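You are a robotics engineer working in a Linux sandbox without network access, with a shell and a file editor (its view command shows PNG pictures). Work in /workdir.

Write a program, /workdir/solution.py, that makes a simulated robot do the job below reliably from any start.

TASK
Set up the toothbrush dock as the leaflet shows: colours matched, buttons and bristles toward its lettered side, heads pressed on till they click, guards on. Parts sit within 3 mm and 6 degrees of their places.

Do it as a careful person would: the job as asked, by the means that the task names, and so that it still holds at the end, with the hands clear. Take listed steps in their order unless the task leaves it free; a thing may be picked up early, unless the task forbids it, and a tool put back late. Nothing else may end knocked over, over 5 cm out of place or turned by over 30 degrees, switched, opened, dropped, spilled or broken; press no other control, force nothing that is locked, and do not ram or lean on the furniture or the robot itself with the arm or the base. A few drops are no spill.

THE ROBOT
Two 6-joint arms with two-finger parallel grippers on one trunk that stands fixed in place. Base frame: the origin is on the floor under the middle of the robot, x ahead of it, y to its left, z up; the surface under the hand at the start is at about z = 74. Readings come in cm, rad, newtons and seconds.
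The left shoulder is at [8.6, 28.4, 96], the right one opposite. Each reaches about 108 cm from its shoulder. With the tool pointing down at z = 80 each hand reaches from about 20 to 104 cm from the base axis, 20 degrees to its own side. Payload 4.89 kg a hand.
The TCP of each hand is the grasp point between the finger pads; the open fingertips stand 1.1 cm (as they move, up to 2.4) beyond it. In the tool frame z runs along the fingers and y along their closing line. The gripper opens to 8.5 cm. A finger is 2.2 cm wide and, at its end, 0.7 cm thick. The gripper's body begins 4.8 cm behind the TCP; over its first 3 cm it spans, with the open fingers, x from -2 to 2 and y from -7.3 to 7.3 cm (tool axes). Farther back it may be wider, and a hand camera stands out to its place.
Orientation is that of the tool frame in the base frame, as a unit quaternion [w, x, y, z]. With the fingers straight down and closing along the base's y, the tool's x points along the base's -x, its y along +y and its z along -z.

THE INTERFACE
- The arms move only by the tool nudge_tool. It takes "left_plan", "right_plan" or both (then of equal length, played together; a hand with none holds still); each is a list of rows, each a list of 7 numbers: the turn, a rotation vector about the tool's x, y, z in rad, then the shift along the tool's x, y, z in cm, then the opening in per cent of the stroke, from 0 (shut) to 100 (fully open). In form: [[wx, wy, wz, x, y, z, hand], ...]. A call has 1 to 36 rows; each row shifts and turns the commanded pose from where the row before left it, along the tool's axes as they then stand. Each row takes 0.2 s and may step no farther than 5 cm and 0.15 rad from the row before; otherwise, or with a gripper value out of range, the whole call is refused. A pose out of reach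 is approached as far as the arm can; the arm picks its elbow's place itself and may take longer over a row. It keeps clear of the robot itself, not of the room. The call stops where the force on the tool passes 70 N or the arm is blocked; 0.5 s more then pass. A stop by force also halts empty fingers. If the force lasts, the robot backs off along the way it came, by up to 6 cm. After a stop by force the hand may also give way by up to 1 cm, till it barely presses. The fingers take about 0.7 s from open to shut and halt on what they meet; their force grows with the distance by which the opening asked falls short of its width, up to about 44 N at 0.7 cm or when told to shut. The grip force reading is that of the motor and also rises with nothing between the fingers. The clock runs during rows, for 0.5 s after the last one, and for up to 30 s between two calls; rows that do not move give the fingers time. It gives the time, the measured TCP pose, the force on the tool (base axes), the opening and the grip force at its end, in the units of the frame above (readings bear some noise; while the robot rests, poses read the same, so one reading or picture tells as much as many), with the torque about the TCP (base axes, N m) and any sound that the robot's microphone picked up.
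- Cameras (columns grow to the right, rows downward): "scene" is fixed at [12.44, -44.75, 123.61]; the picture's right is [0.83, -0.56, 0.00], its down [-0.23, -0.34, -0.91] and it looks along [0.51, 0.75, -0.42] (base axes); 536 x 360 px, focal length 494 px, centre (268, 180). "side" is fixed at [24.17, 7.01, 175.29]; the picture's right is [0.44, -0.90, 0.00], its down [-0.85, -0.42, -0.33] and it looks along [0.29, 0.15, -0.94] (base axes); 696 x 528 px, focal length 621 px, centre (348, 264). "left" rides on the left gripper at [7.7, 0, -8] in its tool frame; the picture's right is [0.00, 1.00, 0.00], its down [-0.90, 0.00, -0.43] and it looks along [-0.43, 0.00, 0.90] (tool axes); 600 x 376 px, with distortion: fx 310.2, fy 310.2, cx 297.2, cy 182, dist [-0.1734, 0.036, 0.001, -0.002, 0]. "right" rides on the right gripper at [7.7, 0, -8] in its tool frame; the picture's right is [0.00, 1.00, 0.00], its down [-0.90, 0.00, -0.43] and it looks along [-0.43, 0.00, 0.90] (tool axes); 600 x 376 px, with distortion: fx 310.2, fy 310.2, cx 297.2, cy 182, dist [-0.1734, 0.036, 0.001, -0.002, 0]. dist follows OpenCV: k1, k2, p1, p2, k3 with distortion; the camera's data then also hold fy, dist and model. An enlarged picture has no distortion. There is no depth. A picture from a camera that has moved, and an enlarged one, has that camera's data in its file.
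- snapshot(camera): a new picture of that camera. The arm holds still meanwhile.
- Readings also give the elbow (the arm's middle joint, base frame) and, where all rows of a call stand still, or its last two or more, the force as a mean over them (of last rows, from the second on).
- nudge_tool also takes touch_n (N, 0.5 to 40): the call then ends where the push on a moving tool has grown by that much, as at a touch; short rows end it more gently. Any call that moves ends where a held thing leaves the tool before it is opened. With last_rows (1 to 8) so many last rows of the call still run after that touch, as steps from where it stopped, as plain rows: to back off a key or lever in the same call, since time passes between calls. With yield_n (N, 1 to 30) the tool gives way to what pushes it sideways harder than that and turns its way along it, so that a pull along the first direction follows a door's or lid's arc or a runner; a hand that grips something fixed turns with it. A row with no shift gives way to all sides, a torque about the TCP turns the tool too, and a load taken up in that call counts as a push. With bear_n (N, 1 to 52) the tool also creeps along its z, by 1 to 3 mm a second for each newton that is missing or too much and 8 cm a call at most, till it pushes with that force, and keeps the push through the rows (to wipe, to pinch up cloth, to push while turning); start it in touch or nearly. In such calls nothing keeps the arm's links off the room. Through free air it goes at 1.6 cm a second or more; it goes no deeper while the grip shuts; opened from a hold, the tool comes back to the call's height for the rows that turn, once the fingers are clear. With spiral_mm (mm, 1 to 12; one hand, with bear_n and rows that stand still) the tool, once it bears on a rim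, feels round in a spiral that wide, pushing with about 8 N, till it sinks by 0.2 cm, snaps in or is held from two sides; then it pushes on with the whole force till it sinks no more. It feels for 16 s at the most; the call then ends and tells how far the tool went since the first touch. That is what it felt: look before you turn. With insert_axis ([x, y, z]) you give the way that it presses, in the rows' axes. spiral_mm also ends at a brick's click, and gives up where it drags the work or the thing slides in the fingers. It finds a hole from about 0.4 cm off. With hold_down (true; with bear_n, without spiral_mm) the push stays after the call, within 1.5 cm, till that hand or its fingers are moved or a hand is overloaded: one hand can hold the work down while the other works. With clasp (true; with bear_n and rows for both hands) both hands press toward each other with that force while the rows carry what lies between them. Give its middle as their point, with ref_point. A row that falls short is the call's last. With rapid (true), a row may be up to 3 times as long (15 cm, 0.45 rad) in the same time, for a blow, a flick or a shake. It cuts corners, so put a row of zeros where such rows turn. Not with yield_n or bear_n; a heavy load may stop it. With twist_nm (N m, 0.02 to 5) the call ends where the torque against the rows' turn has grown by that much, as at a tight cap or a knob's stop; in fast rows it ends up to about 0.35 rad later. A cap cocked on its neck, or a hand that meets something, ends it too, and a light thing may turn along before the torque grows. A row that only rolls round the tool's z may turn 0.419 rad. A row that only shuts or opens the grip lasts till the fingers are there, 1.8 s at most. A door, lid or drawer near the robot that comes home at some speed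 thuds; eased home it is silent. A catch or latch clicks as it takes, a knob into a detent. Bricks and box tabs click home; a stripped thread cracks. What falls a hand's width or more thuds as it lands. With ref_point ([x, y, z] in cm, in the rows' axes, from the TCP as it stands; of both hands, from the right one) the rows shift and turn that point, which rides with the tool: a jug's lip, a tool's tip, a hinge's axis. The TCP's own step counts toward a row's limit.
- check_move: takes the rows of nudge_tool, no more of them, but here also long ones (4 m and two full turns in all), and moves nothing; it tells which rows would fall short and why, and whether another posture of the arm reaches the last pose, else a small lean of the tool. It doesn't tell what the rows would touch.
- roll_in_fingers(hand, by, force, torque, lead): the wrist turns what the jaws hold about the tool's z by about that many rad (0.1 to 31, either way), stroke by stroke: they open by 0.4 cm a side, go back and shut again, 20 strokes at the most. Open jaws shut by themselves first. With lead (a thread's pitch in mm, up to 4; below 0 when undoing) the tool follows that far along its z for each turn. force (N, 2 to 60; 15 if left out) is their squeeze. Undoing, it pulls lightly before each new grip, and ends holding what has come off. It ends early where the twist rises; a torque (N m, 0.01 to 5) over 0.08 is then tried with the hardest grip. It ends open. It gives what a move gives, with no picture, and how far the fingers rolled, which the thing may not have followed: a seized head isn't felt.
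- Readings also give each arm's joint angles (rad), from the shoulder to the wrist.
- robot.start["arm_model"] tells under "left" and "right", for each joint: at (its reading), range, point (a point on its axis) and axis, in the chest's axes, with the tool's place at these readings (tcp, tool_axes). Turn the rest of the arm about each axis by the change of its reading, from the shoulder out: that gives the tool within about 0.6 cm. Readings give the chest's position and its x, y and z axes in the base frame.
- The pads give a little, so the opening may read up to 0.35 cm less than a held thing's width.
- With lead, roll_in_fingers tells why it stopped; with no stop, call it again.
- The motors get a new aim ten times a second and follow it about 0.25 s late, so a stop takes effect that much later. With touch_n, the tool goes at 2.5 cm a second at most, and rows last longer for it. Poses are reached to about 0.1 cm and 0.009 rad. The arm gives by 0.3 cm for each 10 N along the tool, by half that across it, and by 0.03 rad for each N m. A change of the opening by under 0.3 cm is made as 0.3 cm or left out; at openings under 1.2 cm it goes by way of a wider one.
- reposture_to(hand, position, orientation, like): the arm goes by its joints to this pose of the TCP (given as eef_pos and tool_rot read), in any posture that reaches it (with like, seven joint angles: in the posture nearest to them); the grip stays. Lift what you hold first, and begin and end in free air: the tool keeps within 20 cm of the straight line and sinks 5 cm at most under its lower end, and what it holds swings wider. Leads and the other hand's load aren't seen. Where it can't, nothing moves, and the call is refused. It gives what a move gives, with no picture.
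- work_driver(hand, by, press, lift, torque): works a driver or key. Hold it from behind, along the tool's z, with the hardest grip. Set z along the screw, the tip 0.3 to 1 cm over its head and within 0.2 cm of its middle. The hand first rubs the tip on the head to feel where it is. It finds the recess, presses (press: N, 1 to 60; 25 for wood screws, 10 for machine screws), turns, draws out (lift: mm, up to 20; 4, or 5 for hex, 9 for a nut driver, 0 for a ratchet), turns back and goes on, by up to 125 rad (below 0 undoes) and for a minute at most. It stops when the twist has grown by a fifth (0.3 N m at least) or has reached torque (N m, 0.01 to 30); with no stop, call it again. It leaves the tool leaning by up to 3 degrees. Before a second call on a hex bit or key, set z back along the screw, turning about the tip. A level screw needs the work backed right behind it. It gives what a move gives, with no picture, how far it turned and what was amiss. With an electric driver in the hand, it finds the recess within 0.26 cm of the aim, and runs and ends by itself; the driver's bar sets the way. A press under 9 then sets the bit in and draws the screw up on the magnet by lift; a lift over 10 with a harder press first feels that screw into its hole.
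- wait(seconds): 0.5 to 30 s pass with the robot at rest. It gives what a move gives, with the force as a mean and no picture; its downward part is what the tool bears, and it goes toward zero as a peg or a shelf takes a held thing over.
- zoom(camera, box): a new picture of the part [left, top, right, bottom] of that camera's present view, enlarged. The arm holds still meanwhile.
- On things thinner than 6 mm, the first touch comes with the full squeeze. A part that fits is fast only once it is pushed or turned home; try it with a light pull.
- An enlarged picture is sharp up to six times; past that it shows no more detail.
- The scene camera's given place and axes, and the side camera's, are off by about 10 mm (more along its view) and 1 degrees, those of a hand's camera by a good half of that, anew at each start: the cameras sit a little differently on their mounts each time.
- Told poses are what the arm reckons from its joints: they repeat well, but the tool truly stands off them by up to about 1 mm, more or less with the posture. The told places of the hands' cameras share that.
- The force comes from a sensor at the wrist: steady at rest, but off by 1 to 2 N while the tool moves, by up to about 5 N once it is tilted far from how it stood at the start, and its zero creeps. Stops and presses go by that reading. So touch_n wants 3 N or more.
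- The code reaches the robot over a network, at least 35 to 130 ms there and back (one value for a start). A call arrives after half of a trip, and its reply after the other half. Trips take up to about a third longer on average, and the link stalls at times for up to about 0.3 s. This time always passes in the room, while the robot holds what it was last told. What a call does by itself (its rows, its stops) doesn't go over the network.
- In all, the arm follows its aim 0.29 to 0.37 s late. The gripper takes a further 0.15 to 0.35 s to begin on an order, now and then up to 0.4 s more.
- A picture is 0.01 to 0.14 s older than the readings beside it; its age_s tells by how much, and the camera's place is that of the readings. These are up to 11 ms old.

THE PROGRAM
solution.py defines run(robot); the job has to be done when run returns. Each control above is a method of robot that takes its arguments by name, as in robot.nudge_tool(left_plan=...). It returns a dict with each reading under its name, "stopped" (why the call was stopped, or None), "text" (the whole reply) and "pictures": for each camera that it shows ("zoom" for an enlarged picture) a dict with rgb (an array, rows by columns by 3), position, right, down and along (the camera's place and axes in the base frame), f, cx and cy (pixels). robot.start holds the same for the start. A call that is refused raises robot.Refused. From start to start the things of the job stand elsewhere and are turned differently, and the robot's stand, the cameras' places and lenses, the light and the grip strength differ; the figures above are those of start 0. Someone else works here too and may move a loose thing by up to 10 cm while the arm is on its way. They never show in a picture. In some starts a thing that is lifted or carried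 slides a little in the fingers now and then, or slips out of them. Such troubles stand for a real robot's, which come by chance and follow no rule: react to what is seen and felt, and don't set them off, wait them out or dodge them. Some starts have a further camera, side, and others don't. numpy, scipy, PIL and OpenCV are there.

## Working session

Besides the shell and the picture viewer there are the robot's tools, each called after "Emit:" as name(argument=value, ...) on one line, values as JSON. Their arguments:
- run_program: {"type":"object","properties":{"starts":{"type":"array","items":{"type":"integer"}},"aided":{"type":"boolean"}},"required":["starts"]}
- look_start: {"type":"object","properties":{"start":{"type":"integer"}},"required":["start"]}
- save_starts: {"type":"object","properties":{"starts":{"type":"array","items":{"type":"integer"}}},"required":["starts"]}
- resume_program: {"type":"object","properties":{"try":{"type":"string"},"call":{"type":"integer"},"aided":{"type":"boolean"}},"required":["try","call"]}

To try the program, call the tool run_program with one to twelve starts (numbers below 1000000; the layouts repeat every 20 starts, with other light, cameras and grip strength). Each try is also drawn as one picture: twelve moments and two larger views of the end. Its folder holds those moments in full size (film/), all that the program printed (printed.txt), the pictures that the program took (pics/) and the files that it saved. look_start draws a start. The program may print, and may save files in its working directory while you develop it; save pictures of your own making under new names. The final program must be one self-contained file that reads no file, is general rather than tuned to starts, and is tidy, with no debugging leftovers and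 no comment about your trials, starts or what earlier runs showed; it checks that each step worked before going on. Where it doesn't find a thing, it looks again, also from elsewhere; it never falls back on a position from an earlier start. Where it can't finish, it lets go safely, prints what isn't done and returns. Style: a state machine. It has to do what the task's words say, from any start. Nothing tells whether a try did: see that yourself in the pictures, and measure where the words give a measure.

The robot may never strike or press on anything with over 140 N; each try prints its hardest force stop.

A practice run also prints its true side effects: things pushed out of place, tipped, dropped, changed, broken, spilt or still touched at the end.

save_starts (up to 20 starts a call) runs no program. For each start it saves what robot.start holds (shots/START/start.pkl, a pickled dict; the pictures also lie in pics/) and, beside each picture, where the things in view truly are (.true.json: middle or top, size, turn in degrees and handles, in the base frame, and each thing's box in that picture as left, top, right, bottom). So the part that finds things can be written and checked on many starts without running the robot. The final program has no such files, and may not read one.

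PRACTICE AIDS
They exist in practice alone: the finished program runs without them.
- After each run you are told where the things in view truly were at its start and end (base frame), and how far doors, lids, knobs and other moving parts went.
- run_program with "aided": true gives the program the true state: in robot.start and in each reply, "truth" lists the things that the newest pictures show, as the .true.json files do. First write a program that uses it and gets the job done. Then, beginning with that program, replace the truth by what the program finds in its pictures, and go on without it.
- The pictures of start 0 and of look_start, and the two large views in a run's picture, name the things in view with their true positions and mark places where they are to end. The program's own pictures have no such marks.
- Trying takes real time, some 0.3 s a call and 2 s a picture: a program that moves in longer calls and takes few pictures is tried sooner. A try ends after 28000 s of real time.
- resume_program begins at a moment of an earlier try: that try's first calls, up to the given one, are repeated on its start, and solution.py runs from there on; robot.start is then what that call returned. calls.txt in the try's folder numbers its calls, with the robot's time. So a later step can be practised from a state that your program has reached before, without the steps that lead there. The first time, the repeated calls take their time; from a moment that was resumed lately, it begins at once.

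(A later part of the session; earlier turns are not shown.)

```bash
cd /workdir; cat src/f_survey.py src/g_plan.py
```

```text
# -------------------------------------------------------------------------------------- survey

CELL = 0.25
GRID = np.stack(np.meshgrid(np.arange(28, 108, CELL), np.arange(-57, 98, CELL), indexing="ij"), -1)
# Heights on a part's axis at which it is looked for.
SPINES = {"handle": (3.0, 5.0, 7.0, 10.0, 12.0), "ring": (0.6,), "head": (1.0, 2.5, 4.5, 6.0, 7.0),
          "guard": (1.3,)}


def disc(radius):
    reach = np.arange(-int(radius), int(radius) + 1)
    return (np.hypot(reach, reach[:, None]) <= radius).astype(np.uint8)


def opened(image, radius):
    """The image without what is bright and narrower than twice the radius."""
    return cv2.morphologyEx(image, cv2.MORPH_OPEN, disc(radius))


def offset(chart, way):
    """The chart with the value from some way off at each cell."""
    return cv2.warpAffine(chart, np.array([[1, 0, -way[1] / CELL], [0, 1, -way[0] / CELL]]), chart.shape[::-1])


def away_from(places, distance):
    """The cells that lie farther than a distance from all of the places."""
    return np.all([norm(GRID - place[:2], axis=2) > distance for place in places], 0)


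def largest_patch(mask):
    count, labels, stats, _ = cv2.connectedComponentsWithStats(mask.astype(np.uint8))
    return labels == 1 + (stats[1:, cv2.CC_STAT_AREA].argmax() if count > 1 else 0)


def steepest_fall(chart, distances, cells):
    """The distance above zero at which the chart, as a mean over the cells, falls most steeply."""
    cells = cells & (distances > 0)
    steps = (distances[cells] / CELL).astype(int)
    profile = np.bincount(steps, chart[cells]) / np.maximum(np.bincount(steps), 1)
    return (np.argmax(profile[:-4] - profile[4:]) + 2.5) * CELL


def best_poses(charts, poses, least, apart):
    """From one chart of scores for each pose: the best places as (score, pose there), best first."""
    best, which = np.zeros(GRID.shape[:2]), np.zeros(GRID.shape[:2], int)
    for n, chart in enumerate(charts):
        which[chart > best] = n
        best = np.maximum(best, chart)
    while best.max() > least:
        row, column = np.unravel_index(best.argmax(), best.shape)
        yield best[row, column], shift(*GRID[row, column]) @ poses[which[row, column]]
        best[norm(GRID - GRID[row, column], axis=2) < apart] = 0


def free_pixels(view, known=()):
    """1 where neither the hand nor the known things cover the view."""
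    solids = [placed(pose, piece.points) for pose, piece in view.hand()]
    solids += [placed(part.pose, piece.points) for part in known for piece in part.shape]
    free = np.ones(view.raw.shape[:2], np.float32)
    for points in solids:
        corners = cv2.convexHull(view.project(points).round().astype(np.int32))
        cv2.fillConvexPoly(free, corners, 0)
        cv2.polylines(free, [corners], True, 0, int(0.5 * view.scale(points.mean(0))) + 1)
    free[[0, -1]] = free[:, [0, -1]] = 0
    return free


def stands_out(view, colour):
    """How much each pixel looks like a small thing of a colour."""
    if colour != "white":
        return view.tint(colour)
    pale = view.rgb.min(2)
    return ramp(pale / (opened(pale, view.f / 22) + 0.05), 1.08, 1.35) * ramp(view.hsv[1], 0.4, 0.2)


class Survey:
    """Wide views of the table, laid over each other on level planes."""

    def __init__(self, views):
        self.views = views

    def charter(self, layer, known=()):
        """A function that charts a layer of the views at a height, as a mean over those that see it."""
        masks = [free_pixels(view, known)[..., None] for view in self.views]
        stacks = [np.dstack([np.atleast_3d(layer(view)) * mask, mask]) for view, mask in zip(self.views, masks)]

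        def chart(height):
            points = np.dstack([GRID, np.full(GRID.shape[:2], height)])
            total = sum(sample(stack, view.project(points)) for view, stack in zip(self.views, stacks))
            return np.squeeze(total[..., :-1] / (total[..., -1:] + 0.6))

        return chart

    def docks(self):
        """Docks at the places where the four coloured marks may lie on a white ground, best first."""
        height = TABLE + DOCK_HEIGHT
        band = disc(SOCKET_MARK / CELL) - np.pad(disc(1.5 / CELL), 2).astype(np.float32)
        white = cv2.blur(self.charter(lambda view: view.tint("white"))(height), (5, 5))
        marks = {colour: cv2.filter2D(self.charter(lambda view: view.tint("pale " + colour))(height), -1,
                                      band / band.sum()) for colour in COLOURS}
        poses = [shift(z=height) @ turn("z", angle) for angle in range(0, 360, 4)]
        charts = (np.prod([offset(marks[c], placed(pose, SOCKETS[c])) for c in COLOURS], 0).clip(0) ** 0.25
                  * np.min([offset(white, placed(pose, (x, y, 0))) for x in (-3, 3) for y in (-6, 0, 6)], 0)
                  for pose in poses)
        return [Part("dock", None, pose) for _, pose in islice(best_poses(charts, poses, 0.05, 8), 2)]

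    def ground(self, dock):
        """A chart of the table's top in front of the leaflet, and balls that fill the leaflet."""
        table = dock.pose[2, 3] - DOCK_HEIGHT
        wood = self.charter(lambda view: view.tint("wood"))(table) > 0.6
        seen = self.charter(lambda view: np.float32(1))(table)
        vivid = self.charter(lambda view: np.ptp(view.rgb, axis=2))(table) / np.maximum(seen, 0.5)
        x, y = (GRID - dock.pose[:2, 3]).transpose(2, 0, 1)
        for outward, across in ((-x - 4, y), (y - 42, x), (-y - 42, x)):  # the front edge and the two ends
            wood &= outward < steepest_fall(vivid, outward, (abs(across) < 40) & (seen > 0.5))
        top = np.zeros(wood.shape, np.uint8)
        cv2.fillConvexPoly(top, cv2.convexHull(cv2.findNonZero(opened(wood.astype(np.uint8), 2.5 / CELL))), 1)
        paper = self.charter(lambda view: ramp(view.hsv[1], 0.14, 0.08) * ramp(view.hsv[2], 0.4, 0.55), [dock])(table)
        paper = ((paper > 0.5) & (GRID[..., 0] > dock.pose[0, 3] + 5)).astype(np.uint8)
        sheet = largest_patch(opened(cv2.morphologyEx(paper, cv2.MORPH_CLOSE, disc(2 / CELL)) * top, 2 / CELL))
        foot = [GRID[sheet[:, n].argmax(), n] for n in np.flatnonzero(sheet.any(0))[::10]]
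        leaflet = [(x + 2 + 0.4 * z, y, table + z, 2.0) for x, y in foot for z in np.arange(1, 28, 2.5)]
        top[np.maximum.accumulate(sheet)] = 0
        return top, np.array(leaflet).reshape(-1, 4)

    def bare(self, top, table, known):
        """A chart of how far each place on the table lies from any edge or rim."""
        middle = np.r_[GRID[top > 0].mean(0), table]
        plain = self.charter(lambda view: view.clutter(middle), known)(table + TRAY) < 0.3
        return cv2.distanceTransform(plain * cv2.erode(top, disc(2 / CELL), borderValue=0), cv2.DIST_L2, 5) * CELL

    def parts(self, kind, colour, known, table, free):
        """Where a part may stand or lie within the free cells, as (score, part)."""
        tint = colour or {"head": "white", "guard": "yellow"}[kind]
        chart = self.charter(lambda view: stands_out(view, tint), known)

        def level(height):
            soft = cv2.GaussianBlur(chart(table + 0.3 + height), (0, 0), 0.4 / CELL)
            return (soft - opened(soft, 2.5 / CELL)) * free

        poses, charts = [shift(z=table + 0.3)], [np.min([level(height) for height in SPINES[kind]], 0)]
        if len(SPINES[kind]) > 1:
            radius = BALLS[kind][0, 3]
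            low = level(radius)
            for angle in range(0, 180, 6):
                poses.append(shift(z=table + 0.3 + radius) @ turn("z", angle) @ turn("y", 90)
                             @ shift(z=-np.mean(SPINES[kind])))
                along = [offset(low, placed(poses[-1], height * UP)) for height in SPINES[kind]]
                beyond = [offset(low, placed(poses[-1], height * UP)) for height in (-1.5, SPINES[kind][-1] + 2.5)]
                charts.append(0.35 * (np.min(along, 0) + np.mean(along, 0)) - 0.7 * np.max(beyond, 0))
        found = list(islice(best_poses(charts, poses, 0.1, 2.5), 12))
        if len(poses) > 1:  # what seems to stand may lie instead
            found += [(0.9 * score, pose) for score, pose in islice(best_poses(charts[1:], poses[1:], 0.1, 2.5), 6)]
        return [(score, Part(kind, colour, pose)) for score, pose in found]


# ------------------------------------------------------------------------------------ planning

HOVER = 4.2
# How each kind is held: the heights on its axis (the later ones only where it lies), how far the fingertips
# reach past, the angle between the ways to close on it, how far the hand may lean while it stands, and how
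# far aside of the fingers' middle it may be.
Hold = namedtuple("Hold", "heights past spacing lean asides")
HOLDS = {"handle": Hold((10.3, 6.5, 3.0), 1.0, 15, 20, (0,)),
         "ring": Hold((0.4,), 0.25, 15, 20, (0, -0.45, 0.45, -0.8, 0.8)),
         "head": Hold((6.5, 1.3), 1.1, 180, 40, (0,)),
         "guard": Hold((1.6,), 0.7, 90, 40, (0, -0.45, 0.45, -0.9, 0.9))}
MOST_LEAN = 60
Grasp = namedtuple("Grasp", "cost part tool gap rise height")
Goal = namedtuple("Goal", "cost part socket")
# A way to look: from how far, at which angles from the vertical (best first), and how far off the fingers'
# line the target may lie in the picture; beyond 30 degrees it shows between the fingers.
Look = namedtuple("Look", "distance slants sight", defaults=(38,))


def route(start, goal, gap, space, safe, load):
    """Poses to go through from start to goal, or None: up to a clear height (the safe one at best), across and down."""
    ends = clearance([start, goal], gap, space, load)
    best, best_spare = None, -np.inf
    near = norm(start[:3, 3] - goal[:3, 3]) < 16
    for height in [0] * bool(near) + sorted(np.arange(96, 113, 2.0), key=lambda z: (z < safe, abs(z - safe))):
        stops = [start, *[raised(end, height, space.cabinet) for end in (start, goal) if height], goal]
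        poses = np.vstack([between(a, b) for a, b in zip(stops, stops[1:])])
        away = norm(poses[:, None, :3, 3] - np.array([start[:3, 3], goal[:3, 3]]), axis=2)
        wished = np.minimum((ends - 0.2 + 0.1 * away).min(1), 2.5)
        room = clearance(poses, gap, space, load)
        spare = (room - wished).min()
        if spare >= 0:
            return stops[1:]
        if spare > best_spare + 0.3 and (room > np.minimum(wished - 0.5, 0.4)).all():
            best, best_spare = stops[1:], spare
    return best


def viewpoints(target, look, bearings, mount, gap, space, load):
    """Tool poses that show the target clear of the balls, as (cost, bearing, pose), best first."""
    options, balls, (distance, slants, most) = [], space.balls, look
    for bearing, slant, farther in product(bearings, slants, (0, 4, 9)):
        lean = slant - np.clip(slant, 15, most)
        eye = placed(frame(target) @ turn("z", bearing) @ turn("y", slant), (0, 0, distance + farther))
        pose = turn("z", bearing) @ turn("y", lean) @ DOWN
        pose[:3, 3] = eye - placed(pose, mount[:3, 3])
        sight, offsets = unit(eye - target), balls[:, :3] - target
        along = offsets @ sight
        blocked = (along > 2) & (norm(offsets - along[:, None] * sight, axis=1) < balls[:, 3] + 1.2)
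        options.append((farther / 6 + abs(slant - slants[0]) / 15 + 3 * blocked.any(), bearing, pose))
    poses = np.array([pose for _, _, pose in options])
    room, roll = clearance(poses, gap, space, load), posture(poses)[1]
    return sorted(((cost + abs(r) / 3 + 2 * ramp(free, 3, 1), bearing, pose)
                   for (cost, bearing, pose), free, r in zip(options, room, roll) if free > 1),
                  key=lambda option: option[0])


def strain(tools):
    """The cost of the hand's lean and roll at each tool pose; infinite where it is out of reach."""
    reached, roll, _ = posture(tools)
    lean = np.degrees(np.arccos(np.clip(-tools[:, 2, 2], -1, 1)))
    return np.where(reached & (lean < MOST_LEAN + 4), lean / 12 + (lean / 25) ** 2 + abs(roll) / 4, np.inf)


def awkwardness(tools, gap, space, rise):
    """The cost of working at each tool pose, coming from above; infinite where it can't be done."""
    room = np.min([clearance(shift(z=height) @ tools, gap, space) for height in (0, rise / 2, rise)], 0)
    return np.where(room > 0.1, strain(tools) + 4 * ramp(room, 1.5, 0.1) ** 2, np.inf)


def righting(part, space):
    """The cost of leaning the hand over the top of a lying part, as is needed to stand it up."""
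    place = frame(placed(part.pose, HOLDS[part.kind].heights[0] * UP) + 2.2 * UP)
    bearing = np.degrees(np.arctan2(part.pose[1, 2], part.pose[0, 2]))
    tools = np.array([place @ turn("z", bearing + side) @ turn("y", lean) @ DOWN @ shift(z=-0.8)
                      for side, lean in ((0, 35), (180, -55))])
    return awkwardness(tools, 3.5, space, 5).min()


def footprint(tool, width, gap):
    """Rows of places that the two fingertips pass over while they close."""
    sides = np.linspace(width / 2 + 0.3, gap / 2 + 1.0, 6)
    return placed(tool, np.dstack(np.meshgrid(np.linspace(-1.2, 1.2, 9), np.r_[sides, -sides], fingertip(gap))))


def grasps(part, space, roughness, failed, tilts=(0,)):
    """The ways to take a part, cheapest first.

    Roughness tells how uneven the ground is at places; tool poses like the failed ones cost more. The
    hand leans about its closing line; only where it does not fit otherwise is that line tilted too.
    """
    hold, axis, floor = HOLDS[part.kind], part.pose[:3, 2], part.floor
    space = space._replace(balls=space.balls[space.balls[:, 2:].sum(1) > floor + 0.7], floor=floor)
    if part.lying:
        bearings = np.degrees(np.arctan2(axis[1], axis[0])) + np.arange(0, 360, 180 if part.kind in STANDS else 90)
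    else:
        bearings = heading(part.pose) + np.arange(0, 360, hold.spacing)
    most = hold.lean if axis[2] > 0.7 else MOST_LEAN
    leans = [lean for lean in range(-most, most + 1, 5) if abs(lean) < 10 or lean % 10 == 0 or most == MOST_LEAN]
    ways = list(product(leans, hold.asides))
    holds = np.array([turn("y", lean) @ DOWN @ shift(aside, 0, hold.past - 2.4) for lean, aside in ways])
    options = []
    for height, bearing, tilt, margin in product(hold.heights[:None if part.lying else 1], bearings, tilts, (1.6, 0.9)):
        place = frame(placed(part.pose, height * UP)) @ turn("z", bearing) @ turn("x", tilt)
        sides = placed(inv(place), part.section(height))[:, 1]
        tools, width = place @ shift(y=(sides.min() + sides.max()) / 2) @ holds, np.ptp(sides)
        gap, rise = width + margin, max(part.points[:, 2].max() + 1.5 + hold.past - place[2, 3], 5)
        tips = block((-1.1, 1.1), (-gap / 2 - 0.75, gap / 2 + 0.75), (2.42,))
        lowest = (tools[:, 2, :3] @ tips.T).min(1) + tools[:, 2, 3]
        tools[:, 2, 3] += np.maximum(floor + 0.15 - lowest, 0)
        costs = awkwardness(tools, gap, space, rise) + 1.6 - margin + abs(tilt) / 2 + 3 * (height != hold.heights[0])
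        if not part.lying:
            costs += 40 * abs(axis @ place[:3, 1]) * (part.kind in STANDS)  # it would stay askew between the pads
        for n in np.flatnonzero(costs < np.inf):
            cost = costs[n] + 2.5 * ways[n][1] ** 2
            for tool in failed:
                change = inv(tool) @ tools[n]
                cost += 6 * ramp(abs(change[1, 1]), 0.7, 1) * ramp(norm(change[:3, 3]), 3, 0)
            if part.kind == "handle" and tools[n, :3, 0] @ part.pose[:3, 0] < 0.65:
                cost += 2  # the button would be out of sight
            if lowest[n] < floor + 1.6:
                rough = roughness(footprint(tools[n], width, gap))
                cost += 25 * rough.mean() + 8 * np.median(rough, 1).max()  # worst of all is a rim across the way
            options.append(Grasp(cost, part, tools[n], gap, rise, height))
    if not options and tilts == (0,) and part.kind != "ring":
        return grasps(part, space, roughness, failed, (-26, -13, 13, 26))
    return sorted(options, key=lambda grasp: grasp.cost)
```

```bash
cd /workdir; cat src/h_bench.py
```

```text
# --------------------------------------------------------------------------------------- bench

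# The turns about its own axis that leave a part the same.
SYMMETRY = {"handle": 360, "ring": 15, "head": 360, "guard": 180}


def sort_of(kind, socket):
    """The kind and colour of the part that belongs at a socket."""
    return kind, socket if kind in COLOURED else None


def apart(one, other):
    """The level distance between two parts."""
    return norm((one.middle - other.middle)[:2])


def sits(part, seat, shifted, angle):
    """Whether a part lies within this distance and angle of its seat."""
    error = inv(seat.pose) @ part.pose
    turned = 0 if part.kind == "ring" else heading(error)
    if part.kind == "guard":
        turned = wrapped(2 * turned) / 2
    return norm(part.middle - seat.middle) < shifted and abs(turned) < angle and error[2, 2] > np.cos(np.radians(angle))


class Bench:
    """What is known of the table and of the things on it."""

    def __init__(self):
        self.dock, self.table, self.wall, self.cabinet = None, TABLE, None, 74.0
        self.done, self.tried = set(), set()  # places (kind, socket) that are filled, or perhaps filled
        self.loose = {}  # the parts that are found, with the views of them
        self.held = None  # the part in the fingers, with its pose in the tool frame
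        self.guesses = defaultdict(list)  # for each kind and colour, (score, part) where it is yet to be looked for
        self.stands, self.failed = [], []  # holders and pegs; tool poses at which a grasp went wrong
        self.bare, self.leaflet = None, None

    @property
    def floor(self):
        return self.table + TRAY

    @property
    def missing(self):
        return [place for place in product(STEPS, COLOURS) if place not in self.done]

    @property
    def step(self):
        return self.missing[0][0] if self.missing else None

    @property
    def wanted(self):
        """How many parts of each kind and colour have yet to be found."""
        needed = Counter(sort_of(*place) for place in self.missing)
        return needed - Counter((part.kind, part.colour) for part in [*self.loose, self.held] if part)

    @property
    def fitted(self):
        return [self.seat(*place) for place in sorted(self.done)]

    @property
    def dock_body(self):
        return Part("dock body", None, self.dock.pose)

    def seat(self, kind, socket):
        pose = self.dock.pose @ frame(SOCKETS[socket] - SOCKET_DEPTH * UP) @ SEATS[kind]
        return Part(*sort_of(kind, socket), pose)

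    def settle(self, place):
        self.tried.discard(place)
        self.done.add(place)

    def doubt(self, places):
        self.tried |= places
        self.done -= places

    def chart(self, survey):
        """Takes from a survey where the parts may be and where the table is bare."""
        top, self.leaflet = survey.ground(self.dock_body)
        self.wall = GRID[top > 0, 1].min()
        for part in self.loose:
            self.guess(part)
        self.loose, known = {}, [self.dock_body, *self.fitted]
        deck = (abs((GRID - self.dock.pose[:2, 3]) @ self.dock.pose[:2, :2]) < np.max(DOCK_SIZE, 1)[:2]).all(2)
        deck &= away_from(placed(self.dock.pose, list(SOCKETS.values())), SOCKET_MARK + 0.5)
        for (kind, colour), count in self.wanted.items():
            free = cv2.erode(top, disc(2 / CELL))
            if kind not in COLOURED:
                free *= away_from([part.pose[:3, 3] for part in known + self.stands
                                   if part.kind in ("handle", "holder")], 4)
            found = survey.parts(kind, colour, known, self.table, free)
            if kind not in STANDS:
                found += survey.parts(kind, colour, self.fitted, self.table + DOCK_HEIGHT, deck)
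            for score, part in found:
                self.guess(part, score)
            known += [part for _, part in self.guesses[kind, colour][:count]]
        self.bare = survey.bare(top, self.table, known)

    def guess(self, part, score=1.0):
        """Notes a place to look for a part at, unless a better guess lies there."""
        guesses = self.guesses[part.kind, part.colour]
        near = [entry for entry in guesses if apart(part, entry[1]) < 2 and part.lying == entry[1].lying]
        if all(score >= other for other, _ in near):
            guesses[:] = sorted([entry for entry in guesses if entry not in near] + [(score, part)],
                                key=lambda entry: -entry[0])[:16]

    def add(self, part, views):
        """Takes note of a loose part, unless it is known already."""
        if all(norm(part.middle - other.middle) > 1.2 for other in self.loose):
            self.loose[part] = views
            if part.kind in STANDS and part.upright and abs(part.floor - self.floor) < 0.3:
                stand = Part(STANDS[part.kind], None, frame(part.pose[:3, 3]))
                self.stands = [other for other in self.stands if apart(stand, other) > 2] + [stand]
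        if not self.wanted[part.kind, part.colour]:
            self.guesses[part.kind, part.colour].clear()
            self.tried = {place for place in self.tried if sort_of(*place) != (part.kind, part.colour)}

    def neighbours(self, part):
        """The known things that may hide a part."""
        things = [*self.fitted, *self.loose]
        return [self.dock_body] + [other for other in things + self.stands if apart(part, other) < 20
                                   and (other.kind != part.kind or apart(part, other) > 1.2)]

    def space(self, *spared):
        """All that is in the hand's way, but for what stands at the places of the spared parts."""
        guessed = [part for key, count in self.wanted.items() for _, part in self.guesses[key][:count]]
        unchecked = [self.seat(*place) for place in self.tried]
        balls = [self.leaflet, *[balls_of(thing.kind, thing.pose) for thing in [self.dock, *self.stands]]]
        for parts, doubt in (([*self.fitted, *unchecked, *self.loose], 0), (guessed, 1)):
            balls += [balls_of(part.kind, part.pose) + (0, 0, 0, doubt) for part in parts
                      if all(apart(part, other) > 1.2 for other in spared)]
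        return Space(np.vstack(balls), self.table, self.wall, self.cabinet)

    def roughness(self, part):
        """A function that tells how likely a rim or the like is at places round a loose part."""
        views = self.loose[part]
        layers = [np.where(free_pixels(view, [part]), view.clutter(part.middle), 0.1).astype(np.float32)
                  for view in views]

        def rough(places):
            points = places * (1, 1, 0) + (part.floor + 0.6) * UP
            return np.min([sample(layer, view.project(points)) for view, layer in zip(views, layers)], 0)

        return rough

    def socket_goals(self, part):
        """The places in the dock that a part may take. It has to stand upright before it goes there."""
        sockets = [socket for kind, socket in self.missing if part.pose[2, 2] > 0.9
                   and sort_of(kind, socket) == (part.kind, part.colour) and (kind, socket) not in self.tried]
        return [Goal(0, part.at(self.seat(part.kind, socket).pose @ turn("z", angle)), socket)
                for socket in sockets for angle in range(0, 360, SYMMETRY[part.kind])]

    def rest_goals(self, part):
        """Places on the bare table to put a part down on, upright if it can be, for a better grasp."""
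        places, bare = GRID[::12, ::12].reshape(-1, 2), self.bare[::12, ::12].ravel()
        space = self.space(part)
        room = (norm(places[:, None] - space.balls[:, :2], axis=2) - space.balls[:, 3]).min(1)
        costs = (3 * ramp(bare, 7, 2.5) + 4 * ramp(room, 14, 3) + abs(norm(places - SHOULDER[:2], axis=1) - 62) / 8
                 + norm(places - part.middle[:2], axis=1) / 25)
        spots = [n for n in np.argsort(costs) if bare[n] > 2.5 and room[n] > 3][:16]
        attitudes = [(0, turn("z", heading(self.dock.pose)))]
        if part.pose[2, 2] < -0.7:
            attitudes += [(10, turn(axis, angle)) for axis in "xy" for angle in (90, -90)]
        attitudes.append((25 - 20 * part.pose[2, 2], frame(rotation=part.pose[:3, :3])))
        goals = []
        for n, (cost, attitude), angle in product(spots, attitudes, range(-180, 180, 30)):
            rest = part.at(turn("z", angle) @ attitude)
            fall = 0.7 if part.kind == "ring" else 0.3 * rest.lying  # the fingertips may reach past it
            rest.pose = frame([*places[n] - rest.middle[:2], self.table + fall - rest.floor]) @ rest.pose
            ends = sample(self.bare, (balls_of(rest.kind, rest.pose)[None, :, 1::-1] - GRID[0, 0, ::-1]) / CELL)
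            later = min(righting(rest, space), 30) + 10 * ramp(ends.min(), 2.5, 0) if rest.lying else 0
            goals.append(Goal(20 + cost + later + costs[n] + abs(angle) / 120, rest, None))
        return goals

    def best_goal(self, goals, held, gap, taken=(), limit=np.inf):
        """The cheapest of the goals for a part that lies thus in the tool frame; None if all cost over the limit."""
        if not goals:
            return None
        tools = np.array([goal.part.pose for goal in goals]) @ inv(held.pose)
        least, best, spaces = strain(tools) + [goal.cost for goal in goals], None, {}
        for n in np.argsort(least):
            cost, part, socket = goals[n]
            if least[n] >= limit:
                break
            if socket and tools[n, 2, 0] > 0.25:
                continue  # the camera would not see past the held part
            if socket not in spaces:
                spaces[socket] = self.space(*taken, *([part] if socket else []))
            cost += awkwardness(tools[n:n + 1], gap, spaces[socket], HOVER + 1)[0]
            if cost < limit:
                best, limit = Goal(cost, part, socket), cost
        return best

    def best_grasp(self):
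        """The cheapest way to bring a loose part nearer to its place, or None."""
        options = {part: grasps(part, self.space(part), self.roughness(part), self.failed) for part in self.loose}
        for find_goals in (self.socket_goals, self.rest_goals):
            best, limit = None, np.inf
            for part, ways in options.items():
                goals = find_goals(part) if ways else []
                for grasp in ways:
                    held = part.at(inv(grasp.tool) @ part.pose)
                    goal = self.best_goal(goals, held, grasp.gap, [part], limit - grasp.cost)
                    if goal:
                        limit = grasp.cost + goal.cost
                        best = grasp._replace(cost=limit)
            if best:
                return best
        return None
```

```bash
cd /workdir; cat src/i_job.py
```

```text
# ----------------------------------------------------------------------------------------- job

SURVEY_HEIGHT = 108
SURVEY_PLACES = ((47, -5), (47, 15), (47, 35), (47, 55), (63, 55), (63, 35), (63, 15), (63, -5))
SURVEY_CHANGES = ((0, 0, 180), (-3, 10, 140), (-3, -8, 220))  # shift and bearing, from survey to survey
CALIBRATION_VIEWS = ((180, 30), (90, 55), (90, 5), (-90, 5), (-90, 55), (180, 55), (30, 30))
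DOCK_TOP = block((-5, 5), (-14, 14), (0, 0))
# A part that touches no higher than this above its seat has found its way on.
ENTERED = {"handle": 1.2, "ring": 0.45, "head": 1.65, "guard": 0.7}
MOST_TROUBLES, MOST_PICKS = 18, 44


def around(points, margin):
    return block(*np.c_[points.min(0) - margin, points.max(0) + margin])


def unseen_side(part, views):
    """Bearings from which a part has yet to be seen to know which way it faces; or None."""
    if part.lying:
        sides, within = [part.pose[:3, 2], -part.pose[:3, 2]], 40
    else:
        sides, within = [part.pose[:3, 0]] if part.kind == "handle" else [], 45
    seen = np.array([unit((view.camera[:3, 3] - part.middle)[:2]) for view in views])
    for side in sides:
        if (seen @ unit(side[:2])).max() < np.cos(np.radians(within)):
            return [np.degrees(np.arctan2(side[1], side[0])) + angle for angle in range(-30, 31, 15)]
    return None


class Job:
    """The state machine. Each state does one thing, checks it and gives the next state."""

    def __init__(self, robot):
        self.robot, self.arm, self.bench = robot, Arm(robot), Bench()
        self.eye = Eye(robot, self.arm)
        self.calibrated, self.overview, self.counts = False, None, Counter()
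        self.grasp, self.goal, self.faults = None, None, []

    def run(self):
        """A state that fails leads to the recovery; from there on, each failure leads nearer to the end."""
        state = self.start
        endings = {self.recover: self.give_up, self.give_up: self.let_down, self.let_down: self.finish,
                   self.finish: None}
        while state:
            try:
                state = state()
            except (Trouble, self.robot.Refused, ValueError, cv2.error) as trouble:
                print(f"{state.__name__}: {trouble}")
                self.counts["troubles"] += 1
                state = endings.get(state, self.recover)

    # Moving and looking

    @property
    def held(self):
        return self.bench.held

    @property
    def load(self):
        return balls_of(self.held.kind, self.held.pose) if self.held else None

    def go(self, goal, *spared, **caution):
        """Goes to a pose over the top of things; the caution applies to the last stretch."""
        tool, bench = self.arm.aim, self.bench
        below = tool[2, 3] - self.held.at(tool @ self.held.pose).floor if self.held else 0
        safe = bench.table + (25 if bench.step in ("head", "guard") else 21) + max(below, 2.4)
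        stops = route(tool, goal, self.arm.gap, bench.space(*spared), safe, self.load)
        if not stops:
            raise Trouble("there is no clear way")
        for goals, options in ((stops[:-1], {}), (stops[-1:], caution)) if caution else ((stops, {}),):
            self.arm.move(*goals, step=3 if self.held else 4, **options)

    def look_from(self, points, look, bearings):
        """The view of some points from the best of the bearings, with its bearing; or None."""
        options = viewpoints((points.min(0) + points.max(0)) / 2, look, bearings, self.eye.mount, self.arm.gap,
                             self.bench.space(), self.load)
        if not options:
            return None
        self.go(options[0][2])
        return self.eye.picture(points, self.held), options[0][1]

    def look_twice(self, points, look, bearing=None):
        """Two views of some points from different sides; the first from about the bearing, if it can be."""
        first = bearing is not None and self.look_from(points, look, bearing + np.r_[0, -15, 15])
        if bearing is None:
            bearing = SURVEY_CHANGES[(self.counts["surveys"] - 1) % len(SURVEY_CHANGES)][2]
        first = (first or self.look_from(points, look, bearing + np.r_[-40:41:20])
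                 or self.look_from(points, look, bearing + np.r_[60:301:20]))
        if not first:
            return []
        view, bearing = first
        second = (self.look_from(points, look, bearing + np.r_[60:121:20, -120:-59:20])
                  or self.look_from(points, look, bearing + np.r_[30, -30, 150, -150]))
        return [view, second[0]] if second else [view]

    def inspect(self, guess, reach, heights, bearing=None):
        """Looks closely for a part about the guess. Gives the part and the views of it, or None."""
        look, margin = Look(21, (35, 25, 45, 55)), 2.3
        if guess.kind in STANDS and guess.lying:
            look, margin = Look(28, (30, 20, 40), 17), 3.0
        elif guess.kind == "handle":
            look, margin = Look(27, (45, 38, 55)), 1.2
        points = around(guess.points, margin)
        views, others = self.look_twice(points, look, bearing), self.bench.neighbours(guess)
        for _ in range(4):
            match = views and recognise(guess, views, reach, heights, others)
            if not match or not match.sure:
                return None
            part = match.part
            if part.colour and colour_seen(part, views, others) != part.colour:
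                return None
            bearings = unseen_side(part, views)
            seen = bearings and self.look_from(points, look._replace(slants=(50, 40)), bearings)
            if not seen:
                break
            views.append(seen[0])
        return part, views

    def measure_held(self, view, points, trusted):
        """Finds how the part lies in the fingers. Gives whether it does, and whether it seemed to have moved.

        What lies behind the part can pass for its edge, so a change has to show against a second background.
        """
        view.held = None
        match, moved = in_fingers(self.held, self.grasp.height, [view], trusted)
        doubted = not trusted and (moved or match.edges < 0.5)
        if doubted:
            start = self.arm.aim
            self.arm.move(shift(z=5) @ start, step=1.5)
            second = self.eye.picture(points + 5 * UP)
            second.told = view.told
            self.arm.move(start, step=1.5, touch_n=8)
            match, moved = in_fingers(self.held, self.grasp.height, [view, second])
        view.held = self.held.at(inv(view.tool) @ match.part.pose)
        if moved and match.good:
            self.bench.held = view.held
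        return match.good, doubted

    def measure_seat(self, view):
        """Finds the seat for the held part from what it is to go on."""
        kind, socket = self.held.kind, self.goal.socket
        base = self.bench.dock if kind == "handle" else self.bench.seat("head" if kind == "guard" else "handle", socket)
        others = [part for part in self.bench.fitted if apart(part, self.goal.part) > 1]
        if kind == "head":
            base.kind = "ringed handle"
        play = SLIDING * (1, 1, 1, 1, 1, 1e-3 if kind in ("ring", "head") else 0.02)
        above = self.goal.part.floor - (3 if kind in ("ring", "head") else 5.3)
        match = locate([base], [view], 0.7, (0,), play, others=others, above=above)
        if not match.good:
            raise Trouble(f"the {base} is not where it was")
        return match.part.pose @ inv(base.pose) @ self.goal.part.pose

    def line_up(self, aside):
        """Brings the held part right over its seat. Gives the tool's height once it is seated, or None."""
        trusted = False
        for _ in range(4):
            base = self.goal.part.pose[:3, 3] + [(0, 0, -1.5), (0, 0, 2.4)]
            points = np.vstack([around(placed(self.arm.pose, self.held.points), 0.8), around(base, 1.8)])
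            view = self.eye.picture(points, self.held)
            found, doubted = self.measure_held(view, points, trusted)
            if not found:
                return None
            trusted, pose = trusted or doubted, view.tool @ view.held.pose
            seat = self.measure_seat(view)
            wanted = frame(HOVER * UP + aside * unit(view.tool[:3, 0] * (1, 1, 0))) @ seat
            error = untwist(inv(wanted) @ pose)
            if norm(error[:2]) < 0.07 and norm(error[3:]) < 0.025:
                break
            self.arm.move(wanted @ inv(pose) @ self.arm.aim, step=1, touch_n=8)
        return (seat @ inv(view.held.pose))[2, 3]

    def examine(self, place):
        """Looks at a place in the dock and notes it as done if its part sits there. Gives what was found."""
        seat = self.bench.seat(*place)
        tall = seat.kind == "handle"
        found = self.inspect(seat, 0.6, (0, 0.7, 1.4, 2.1), heading(seat.pose) if tall else None)
        if found and sits(found[0], seat, 0.27, min((2 if tall else 3.5) + self.counts[place], 5.5)):
            self.bench.settle(place)
        return found

    def touch_down(self):
        """Lowers the held part till it touches. Gives how high above the table that seems to be."""
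        def height():
            return self.held.at(self.arm.pose @ self.held.pose).floor - self.bench.table

        self.arm.lower(height() + 2.5)
        return height()

    def dock_at(self, guess):
        """The dock as two closer views show it about the guess, or None."""
        views = self.look_twice(placed(guess.pose, DOCK_TOP), Look(36, (25, 15, 35)))
        level = shift(z=self.bench.table + DOCK_HEIGHT - guess.pose[2, 3]) @ guess.pose
        guesses = [guess.at(level @ turn("z", angle)) for angle in range(-10, 11, 2)]
        fitted = [self.bench.seat(*place) for place in self.bench.done | self.bench.tried]
        fitted = [part.at(level @ inv(self.bench.dock.pose) @ part.pose) for part in fitted]
        for reach in (1.2, 3.5) if views else ():
            match = locate(guesses, views, reach, (0,), SLIDING, others=fitted)
            if match.edges > 0.63:
                return match.part
        return None

    def let_go(self):
        """Opens the fingers and draws them up clear of the part."""
        part = self.held.at(self.arm.pose @ self.held.pose)
        self.arm.grip(self.grasp.gap)
        self.bench.held = None
        rise = max(part.points[:, 2].max() + 4 - self.arm.aim[2, 3], 4)
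        self.arm.move(shift(z=rise) @ self.arm.aim, step=1.2)
        return part

    # States

    def start(self):
        self.arm.park_other()
        return self.survey

    def survey(self):
        """Looks over the whole table, each time from other places."""
        dx, dy, bearing = SURVEY_CHANGES[self.counts["surveys"] % len(SURVEY_CHANGES)]
        self.counts["surveys"] += 1
        self.arm.withdraw(SURVEY_HEIGHT, self.bench.cabinet)
        views = []
        for x, y in SURVEY_PLACES:
            self.arm.move(shift(x + dx, y + dy, SURVEY_HEIGHT) @ turn("z", bearing) @ DOWN, step=4)
            views.append(self.eye.picture(held=self.held))
        self.overview = Survey(views)
        return self.find_dock if self.calibrated else self.calibrate

    def calibrate(self):
        """Looks at the dock from all round, to learn its place and how the camera sits on the hand."""
        bench = self.bench
        self.eye.balance(self.overview.views)
        bench.dock = next(iter(self.overview.docks()), None)
        if not bench.dock:
            raise Trouble("the dock is not in sight")
        bench.chart(self.overview)
        looks = [self.look_from(placed(bench.dock.pose, DOCK_TOP), Look(27, (slant,)), bearing + np.r_[0, -20, 20])
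                 for bearing, slant in CALIBRATION_VIEWS]
        views = [seen[0] for seen in looks if seen]
        bench.guesses.clear()
        if self.eye.calibrate(bench.dock, views) > 0.035:
            self.eye.error = np.eye(4)
            raise Trouble("the views of the dock do not agree")
        self.calibrated = True
        bench.table, bench.cabinet = bench.dock.pose[2, 3] - DOCK_HEIGHT, bench.dock.pose[0, 3] + 21
        bench.chart(self.overview)
        return self.take_stock

    def find_dock(self):
        """Finds the dock where it was last seen, or else where the survey suggests."""
        dock = next(filter(None, map(self.dock_at, [self.bench.dock, *self.overview.docks()])), None)
        if not dock:
            raise Trouble("the dock is not found")
        self.bench.dock = dock
        self.bench.chart(self.overview)
        return self.carry if self.held else self.check

    def measure_dock(self):
        """Measures the dock anew, before a part on it is judged a second time."""
        dock = self.dock_at(self.bench.dock)
        if not dock:
            raise Trouble("the dock is not where it was")
        self.bench.dock = dock
        return self.check

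    def take_stock(self):
        """Looks closely at the places where the parts for the present step may be."""
        bench = self.bench
        if not bench.step:
            return self.review
        for key in [key for key in bench.wanted if key[0] == bench.step]:
            guesses = bench.guesses[key]
            while guesses and bench.wanted[key]:
                found = self.inspect(guesses[0][1], 1.3, (-0.3, 0, 0.3))
                del guesses[0]
                if found:
                    bench.add(*found)
        if not bench.loose:
            raise Trouble(f"no {bench.step} is found")
        return self.choose

    def choose(self):
        """Picks the next part and the way to grasp it."""
        self.counts["picks"] += 1
        if self.counts["picks"] > MOST_PICKS:
            return self.give_up
        self.grasp = self.bench.best_grasp()
        if not self.grasp:
            raise Trouble(f"no {self.bench.step} can be reached")
        return self.approach

    def approach(self):
        """Comes over the chosen part and makes sure that it is still there."""
        _, part, tool, gap, rise, _ = self.grasp
        self.bench.failed.append(tool)  # till the part is held
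        self.arm.grip(gap)
        self.go(shift(z=rise) @ tool, part, touch_n=8)
        view = self.eye.picture(around(part.points, 1.5))
        above = part.floor + 2.5 if part.kind == "handle" and part.upright else -np.inf
        play = SLIDING * (1, 1, 1, 1, 1, 1e-3 if part.kind == "ring" else 0.05)
        match = locate([part], [view], 0.5, (0,), play, others=self.bench.neighbours(part), above=above)
        if not match.good:
            del self.bench.loose[part]
            raise Trouble(f"the {part} is not where it was")
        tool = frame(match.part.middle - part.middle) @ tool
        part.pose = match.part.pose
        self.arm.move(shift(z=rise) @ tool @ inv(view.tool) @ self.arm.aim, step=1)
        return self.pick

    def pick(self):
        """Grasps and lifts the part, if the fingers get down to it and close to its width."""
        _, part, tool, gap, rise, height = self.grasp
        if self.arm.lower(rise, step=0.5) and self.arm.pose[2, 3] > tool[2, 3] + 0.3:
            self.arm.move(shift(z=rise) @ self.arm.aim, step=1)
            return self.choose
        self.arm.grip(0)
        held = squared(part.at(inv(self.eye.picture().tool) @ part.pose), height)
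        if abs(self.arm.gap - np.ptp(held.section(height)[:, 1])) > 0.35:
            self.arm.grip(gap)
            raise Trouble(f"the fingers did not close on the {part}")
        self.bench.held, self.goal = held, None
        del self.bench.loose[part], self.bench.failed[-1]
        self.arm.move(shift(z=3) @ self.arm.aim, step=0.5)
        self.arm.move(shift(z=rise - 3) @ self.arm.aim, step=1.5)
        self.counts["misses"] = 0
        return self.carry

    def carry(self):
        """Takes the held part over its place, or else over a bare spot where it can be grasped anew."""
        bench, held, (_, part, tool, gap, _, _) = self.bench, self.held, self.grasp
        self.goal = self.counts["misses"] < 2 and bench.best_goal(bench.socket_goals(part), held, gap)
        self.goal = self.goal or bench.best_goal(bench.rest_goals(held.at(tool @ held.pose)), held, gap)
        if not self.goal:
            raise Trouble(f"there is no place for the {held}")
        self.go(shift(z=HOVER) @ self.goal.part.pose @ inv(held.pose), touch_n=8)
        return self.insert if self.goal.socket else self.put_down

    def insert(self):
        """Lowers the part onto its seat, by sight and then by touch; tries a little aside if it does not enter."""
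        kind = self.held.kind
        for aside in (0, 0, 0.15, -0.15, 0.3, -0.3):
            seated, start = self.line_up(aside), self.arm.aim
            if seated is None:
                break
            touched = self.arm.lower(self.arm.pose[2, 3] - seated + 1.5, touch=8 if kind == "head" else 4)
            if touched and self.arm.pose[2, 3] - seated < ENTERED[kind]:
                return self.press if kind == "head" else self.release
            self.arm.move(start, step=1)
        self.counts["misses"] += 2
        return self.carry

    def press(self):
        """Presses a head on till it clicks."""
        if self.arm.press(55):
            self.bench.settle(("head", self.goal.socket))
            self.let_go()
            return self.take_stock
        self.counts["misses"] += 1
        self.arm.move(shift(z=HOVER) @ self.arm.aim, step=0.5)
        return self.carry

    def release(self):
        """Leaves the part on its seat and looks whether it sits right."""
        place = self.held.kind, self.goal.socket
        self.bench.tried.add(place)
        self.counts[place] += 1
        self.let_go()
        self.examine(place)
        return self.take_stock if place in self.bench.done else self.measure_dock

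    def put_down(self):
        """Sets the part on the table, to be grasped anew; if something is in the way there, tries elsewhere."""
        start = self.arm.aim
        if self.touch_down() > 1.4 and self.counts["misses"] < 4:
            self.counts["misses"] = max(self.counts["misses"], 2) + 1
            self.bench.bare *= away_from([self.goal.part.middle], 6)
            self.arm.move(start, step=1)
            return self.carry
        part = self.let_go()
        self.bench.guess(part.at(shift(z=self.bench.table - part.floor) @ part.pose))
        return self.take_stock

    def check(self):
        """Looks at the parts whose place in the dock is in doubt; those that sit badly count as loose again."""
        for place in sorted(self.bench.tried):
            found = self.examine(place)
            if found and place not in self.bench.done:
                self.bench.tried.discard(place)
                self.bench.add(*found)
        return self.take_stock

    def review(self):
        """Looks over the finished brushes, since work on one part may have moved another."""
        bench, self.faults = self.bench, []
        self.counts["reviews"] += 1
        for socket in COLOURS:
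            seats = [bench.seat(kind, socket) for kind in STEPS]
            upper = placed(seats[0].pose, block((-1.5, 1.5), (-1.5, 1.5), (7.5, 22.7)))
            views = self.look_twice(upper, Look(26, (50, 42, 58)), heading(bench.dock.pose))
            for seat in seats if views else []:
                others = [part for part in bench.fitted if part.kind != seat.kind or apart(part, seat) > 1]
                play = LEVEL * (1, 1, 1, 1, 1, 1e-3 if seat.kind in ("ring", "head") else 1)
                match = locate([seat], views, 0.4, (0,), play, others=others, above=bench.dock.pose[2, 3])
                if match.edges < 0.3 or not sits(match.part, seat, 0.3, 6):
                    self.faults.append((seat.kind, socket))
        if self.counts["reviews"] == 1 and any(kind == "guard" for kind, _ in self.faults):
            bench.doubt({place for place in self.faults if place[0] == "guard"})
            return self.check
        return self.finish

    def recover(self):
        """Takes note of what the hand still holds, and begins again with a look round."""
        bench, self.arm.aim = self.bench, self.arm.pose
        if self.held:
            self.arm.grip(0)
        if self.held and self.arm.gap < 0.3:
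            doubtful = {place for place in bench.done if place[0] == self.held.kind != "head"}
            if self.goal and self.goal.socket:
                doubtful.add((self.held.kind, self.goal.socket))
            bench.doubt(doubtful)
            bench.held = None
        if not self.held and self.arm.opening == 0:
            self.arm.grip(3)
        return self.survey if self.counts["troubles"] < MOST_TROUBLES else self.give_up

    def give_up(self):
        """Takes whatever the hand holds over a bare spot."""
        if self.held:
            bench, part = self.bench, self.held.at(self.arm.pose @ self.held.pose)
            self.arm.withdraw(SURVEY_HEIGHT, bench.cabinet)
            goal = bench.best_goal(bench.rest_goals(part), self.held, self.grasp.gap)
            if goal:
                self.go(shift(z=HOVER) @ goal.part.pose @ inv(self.held.pose), touch_n=8)
        return self.let_down

    def let_down(self):
        if self.held:
            self.touch_down()
            self.let_go()
        return self.finish

    def finish(self):
        """Tells what is not done and takes the hand clear."""
        for kind, socket in sorted({*self.bench.missing, *self.faults}):
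            print(f"Not done: the {kind} at the {socket} socket is not in its place.")
        self.arm.withdraw(SURVEY_HEIGHT + 4, self.bench.cabinet)
        return None


def run(robot):
    Job(robot).run()
```

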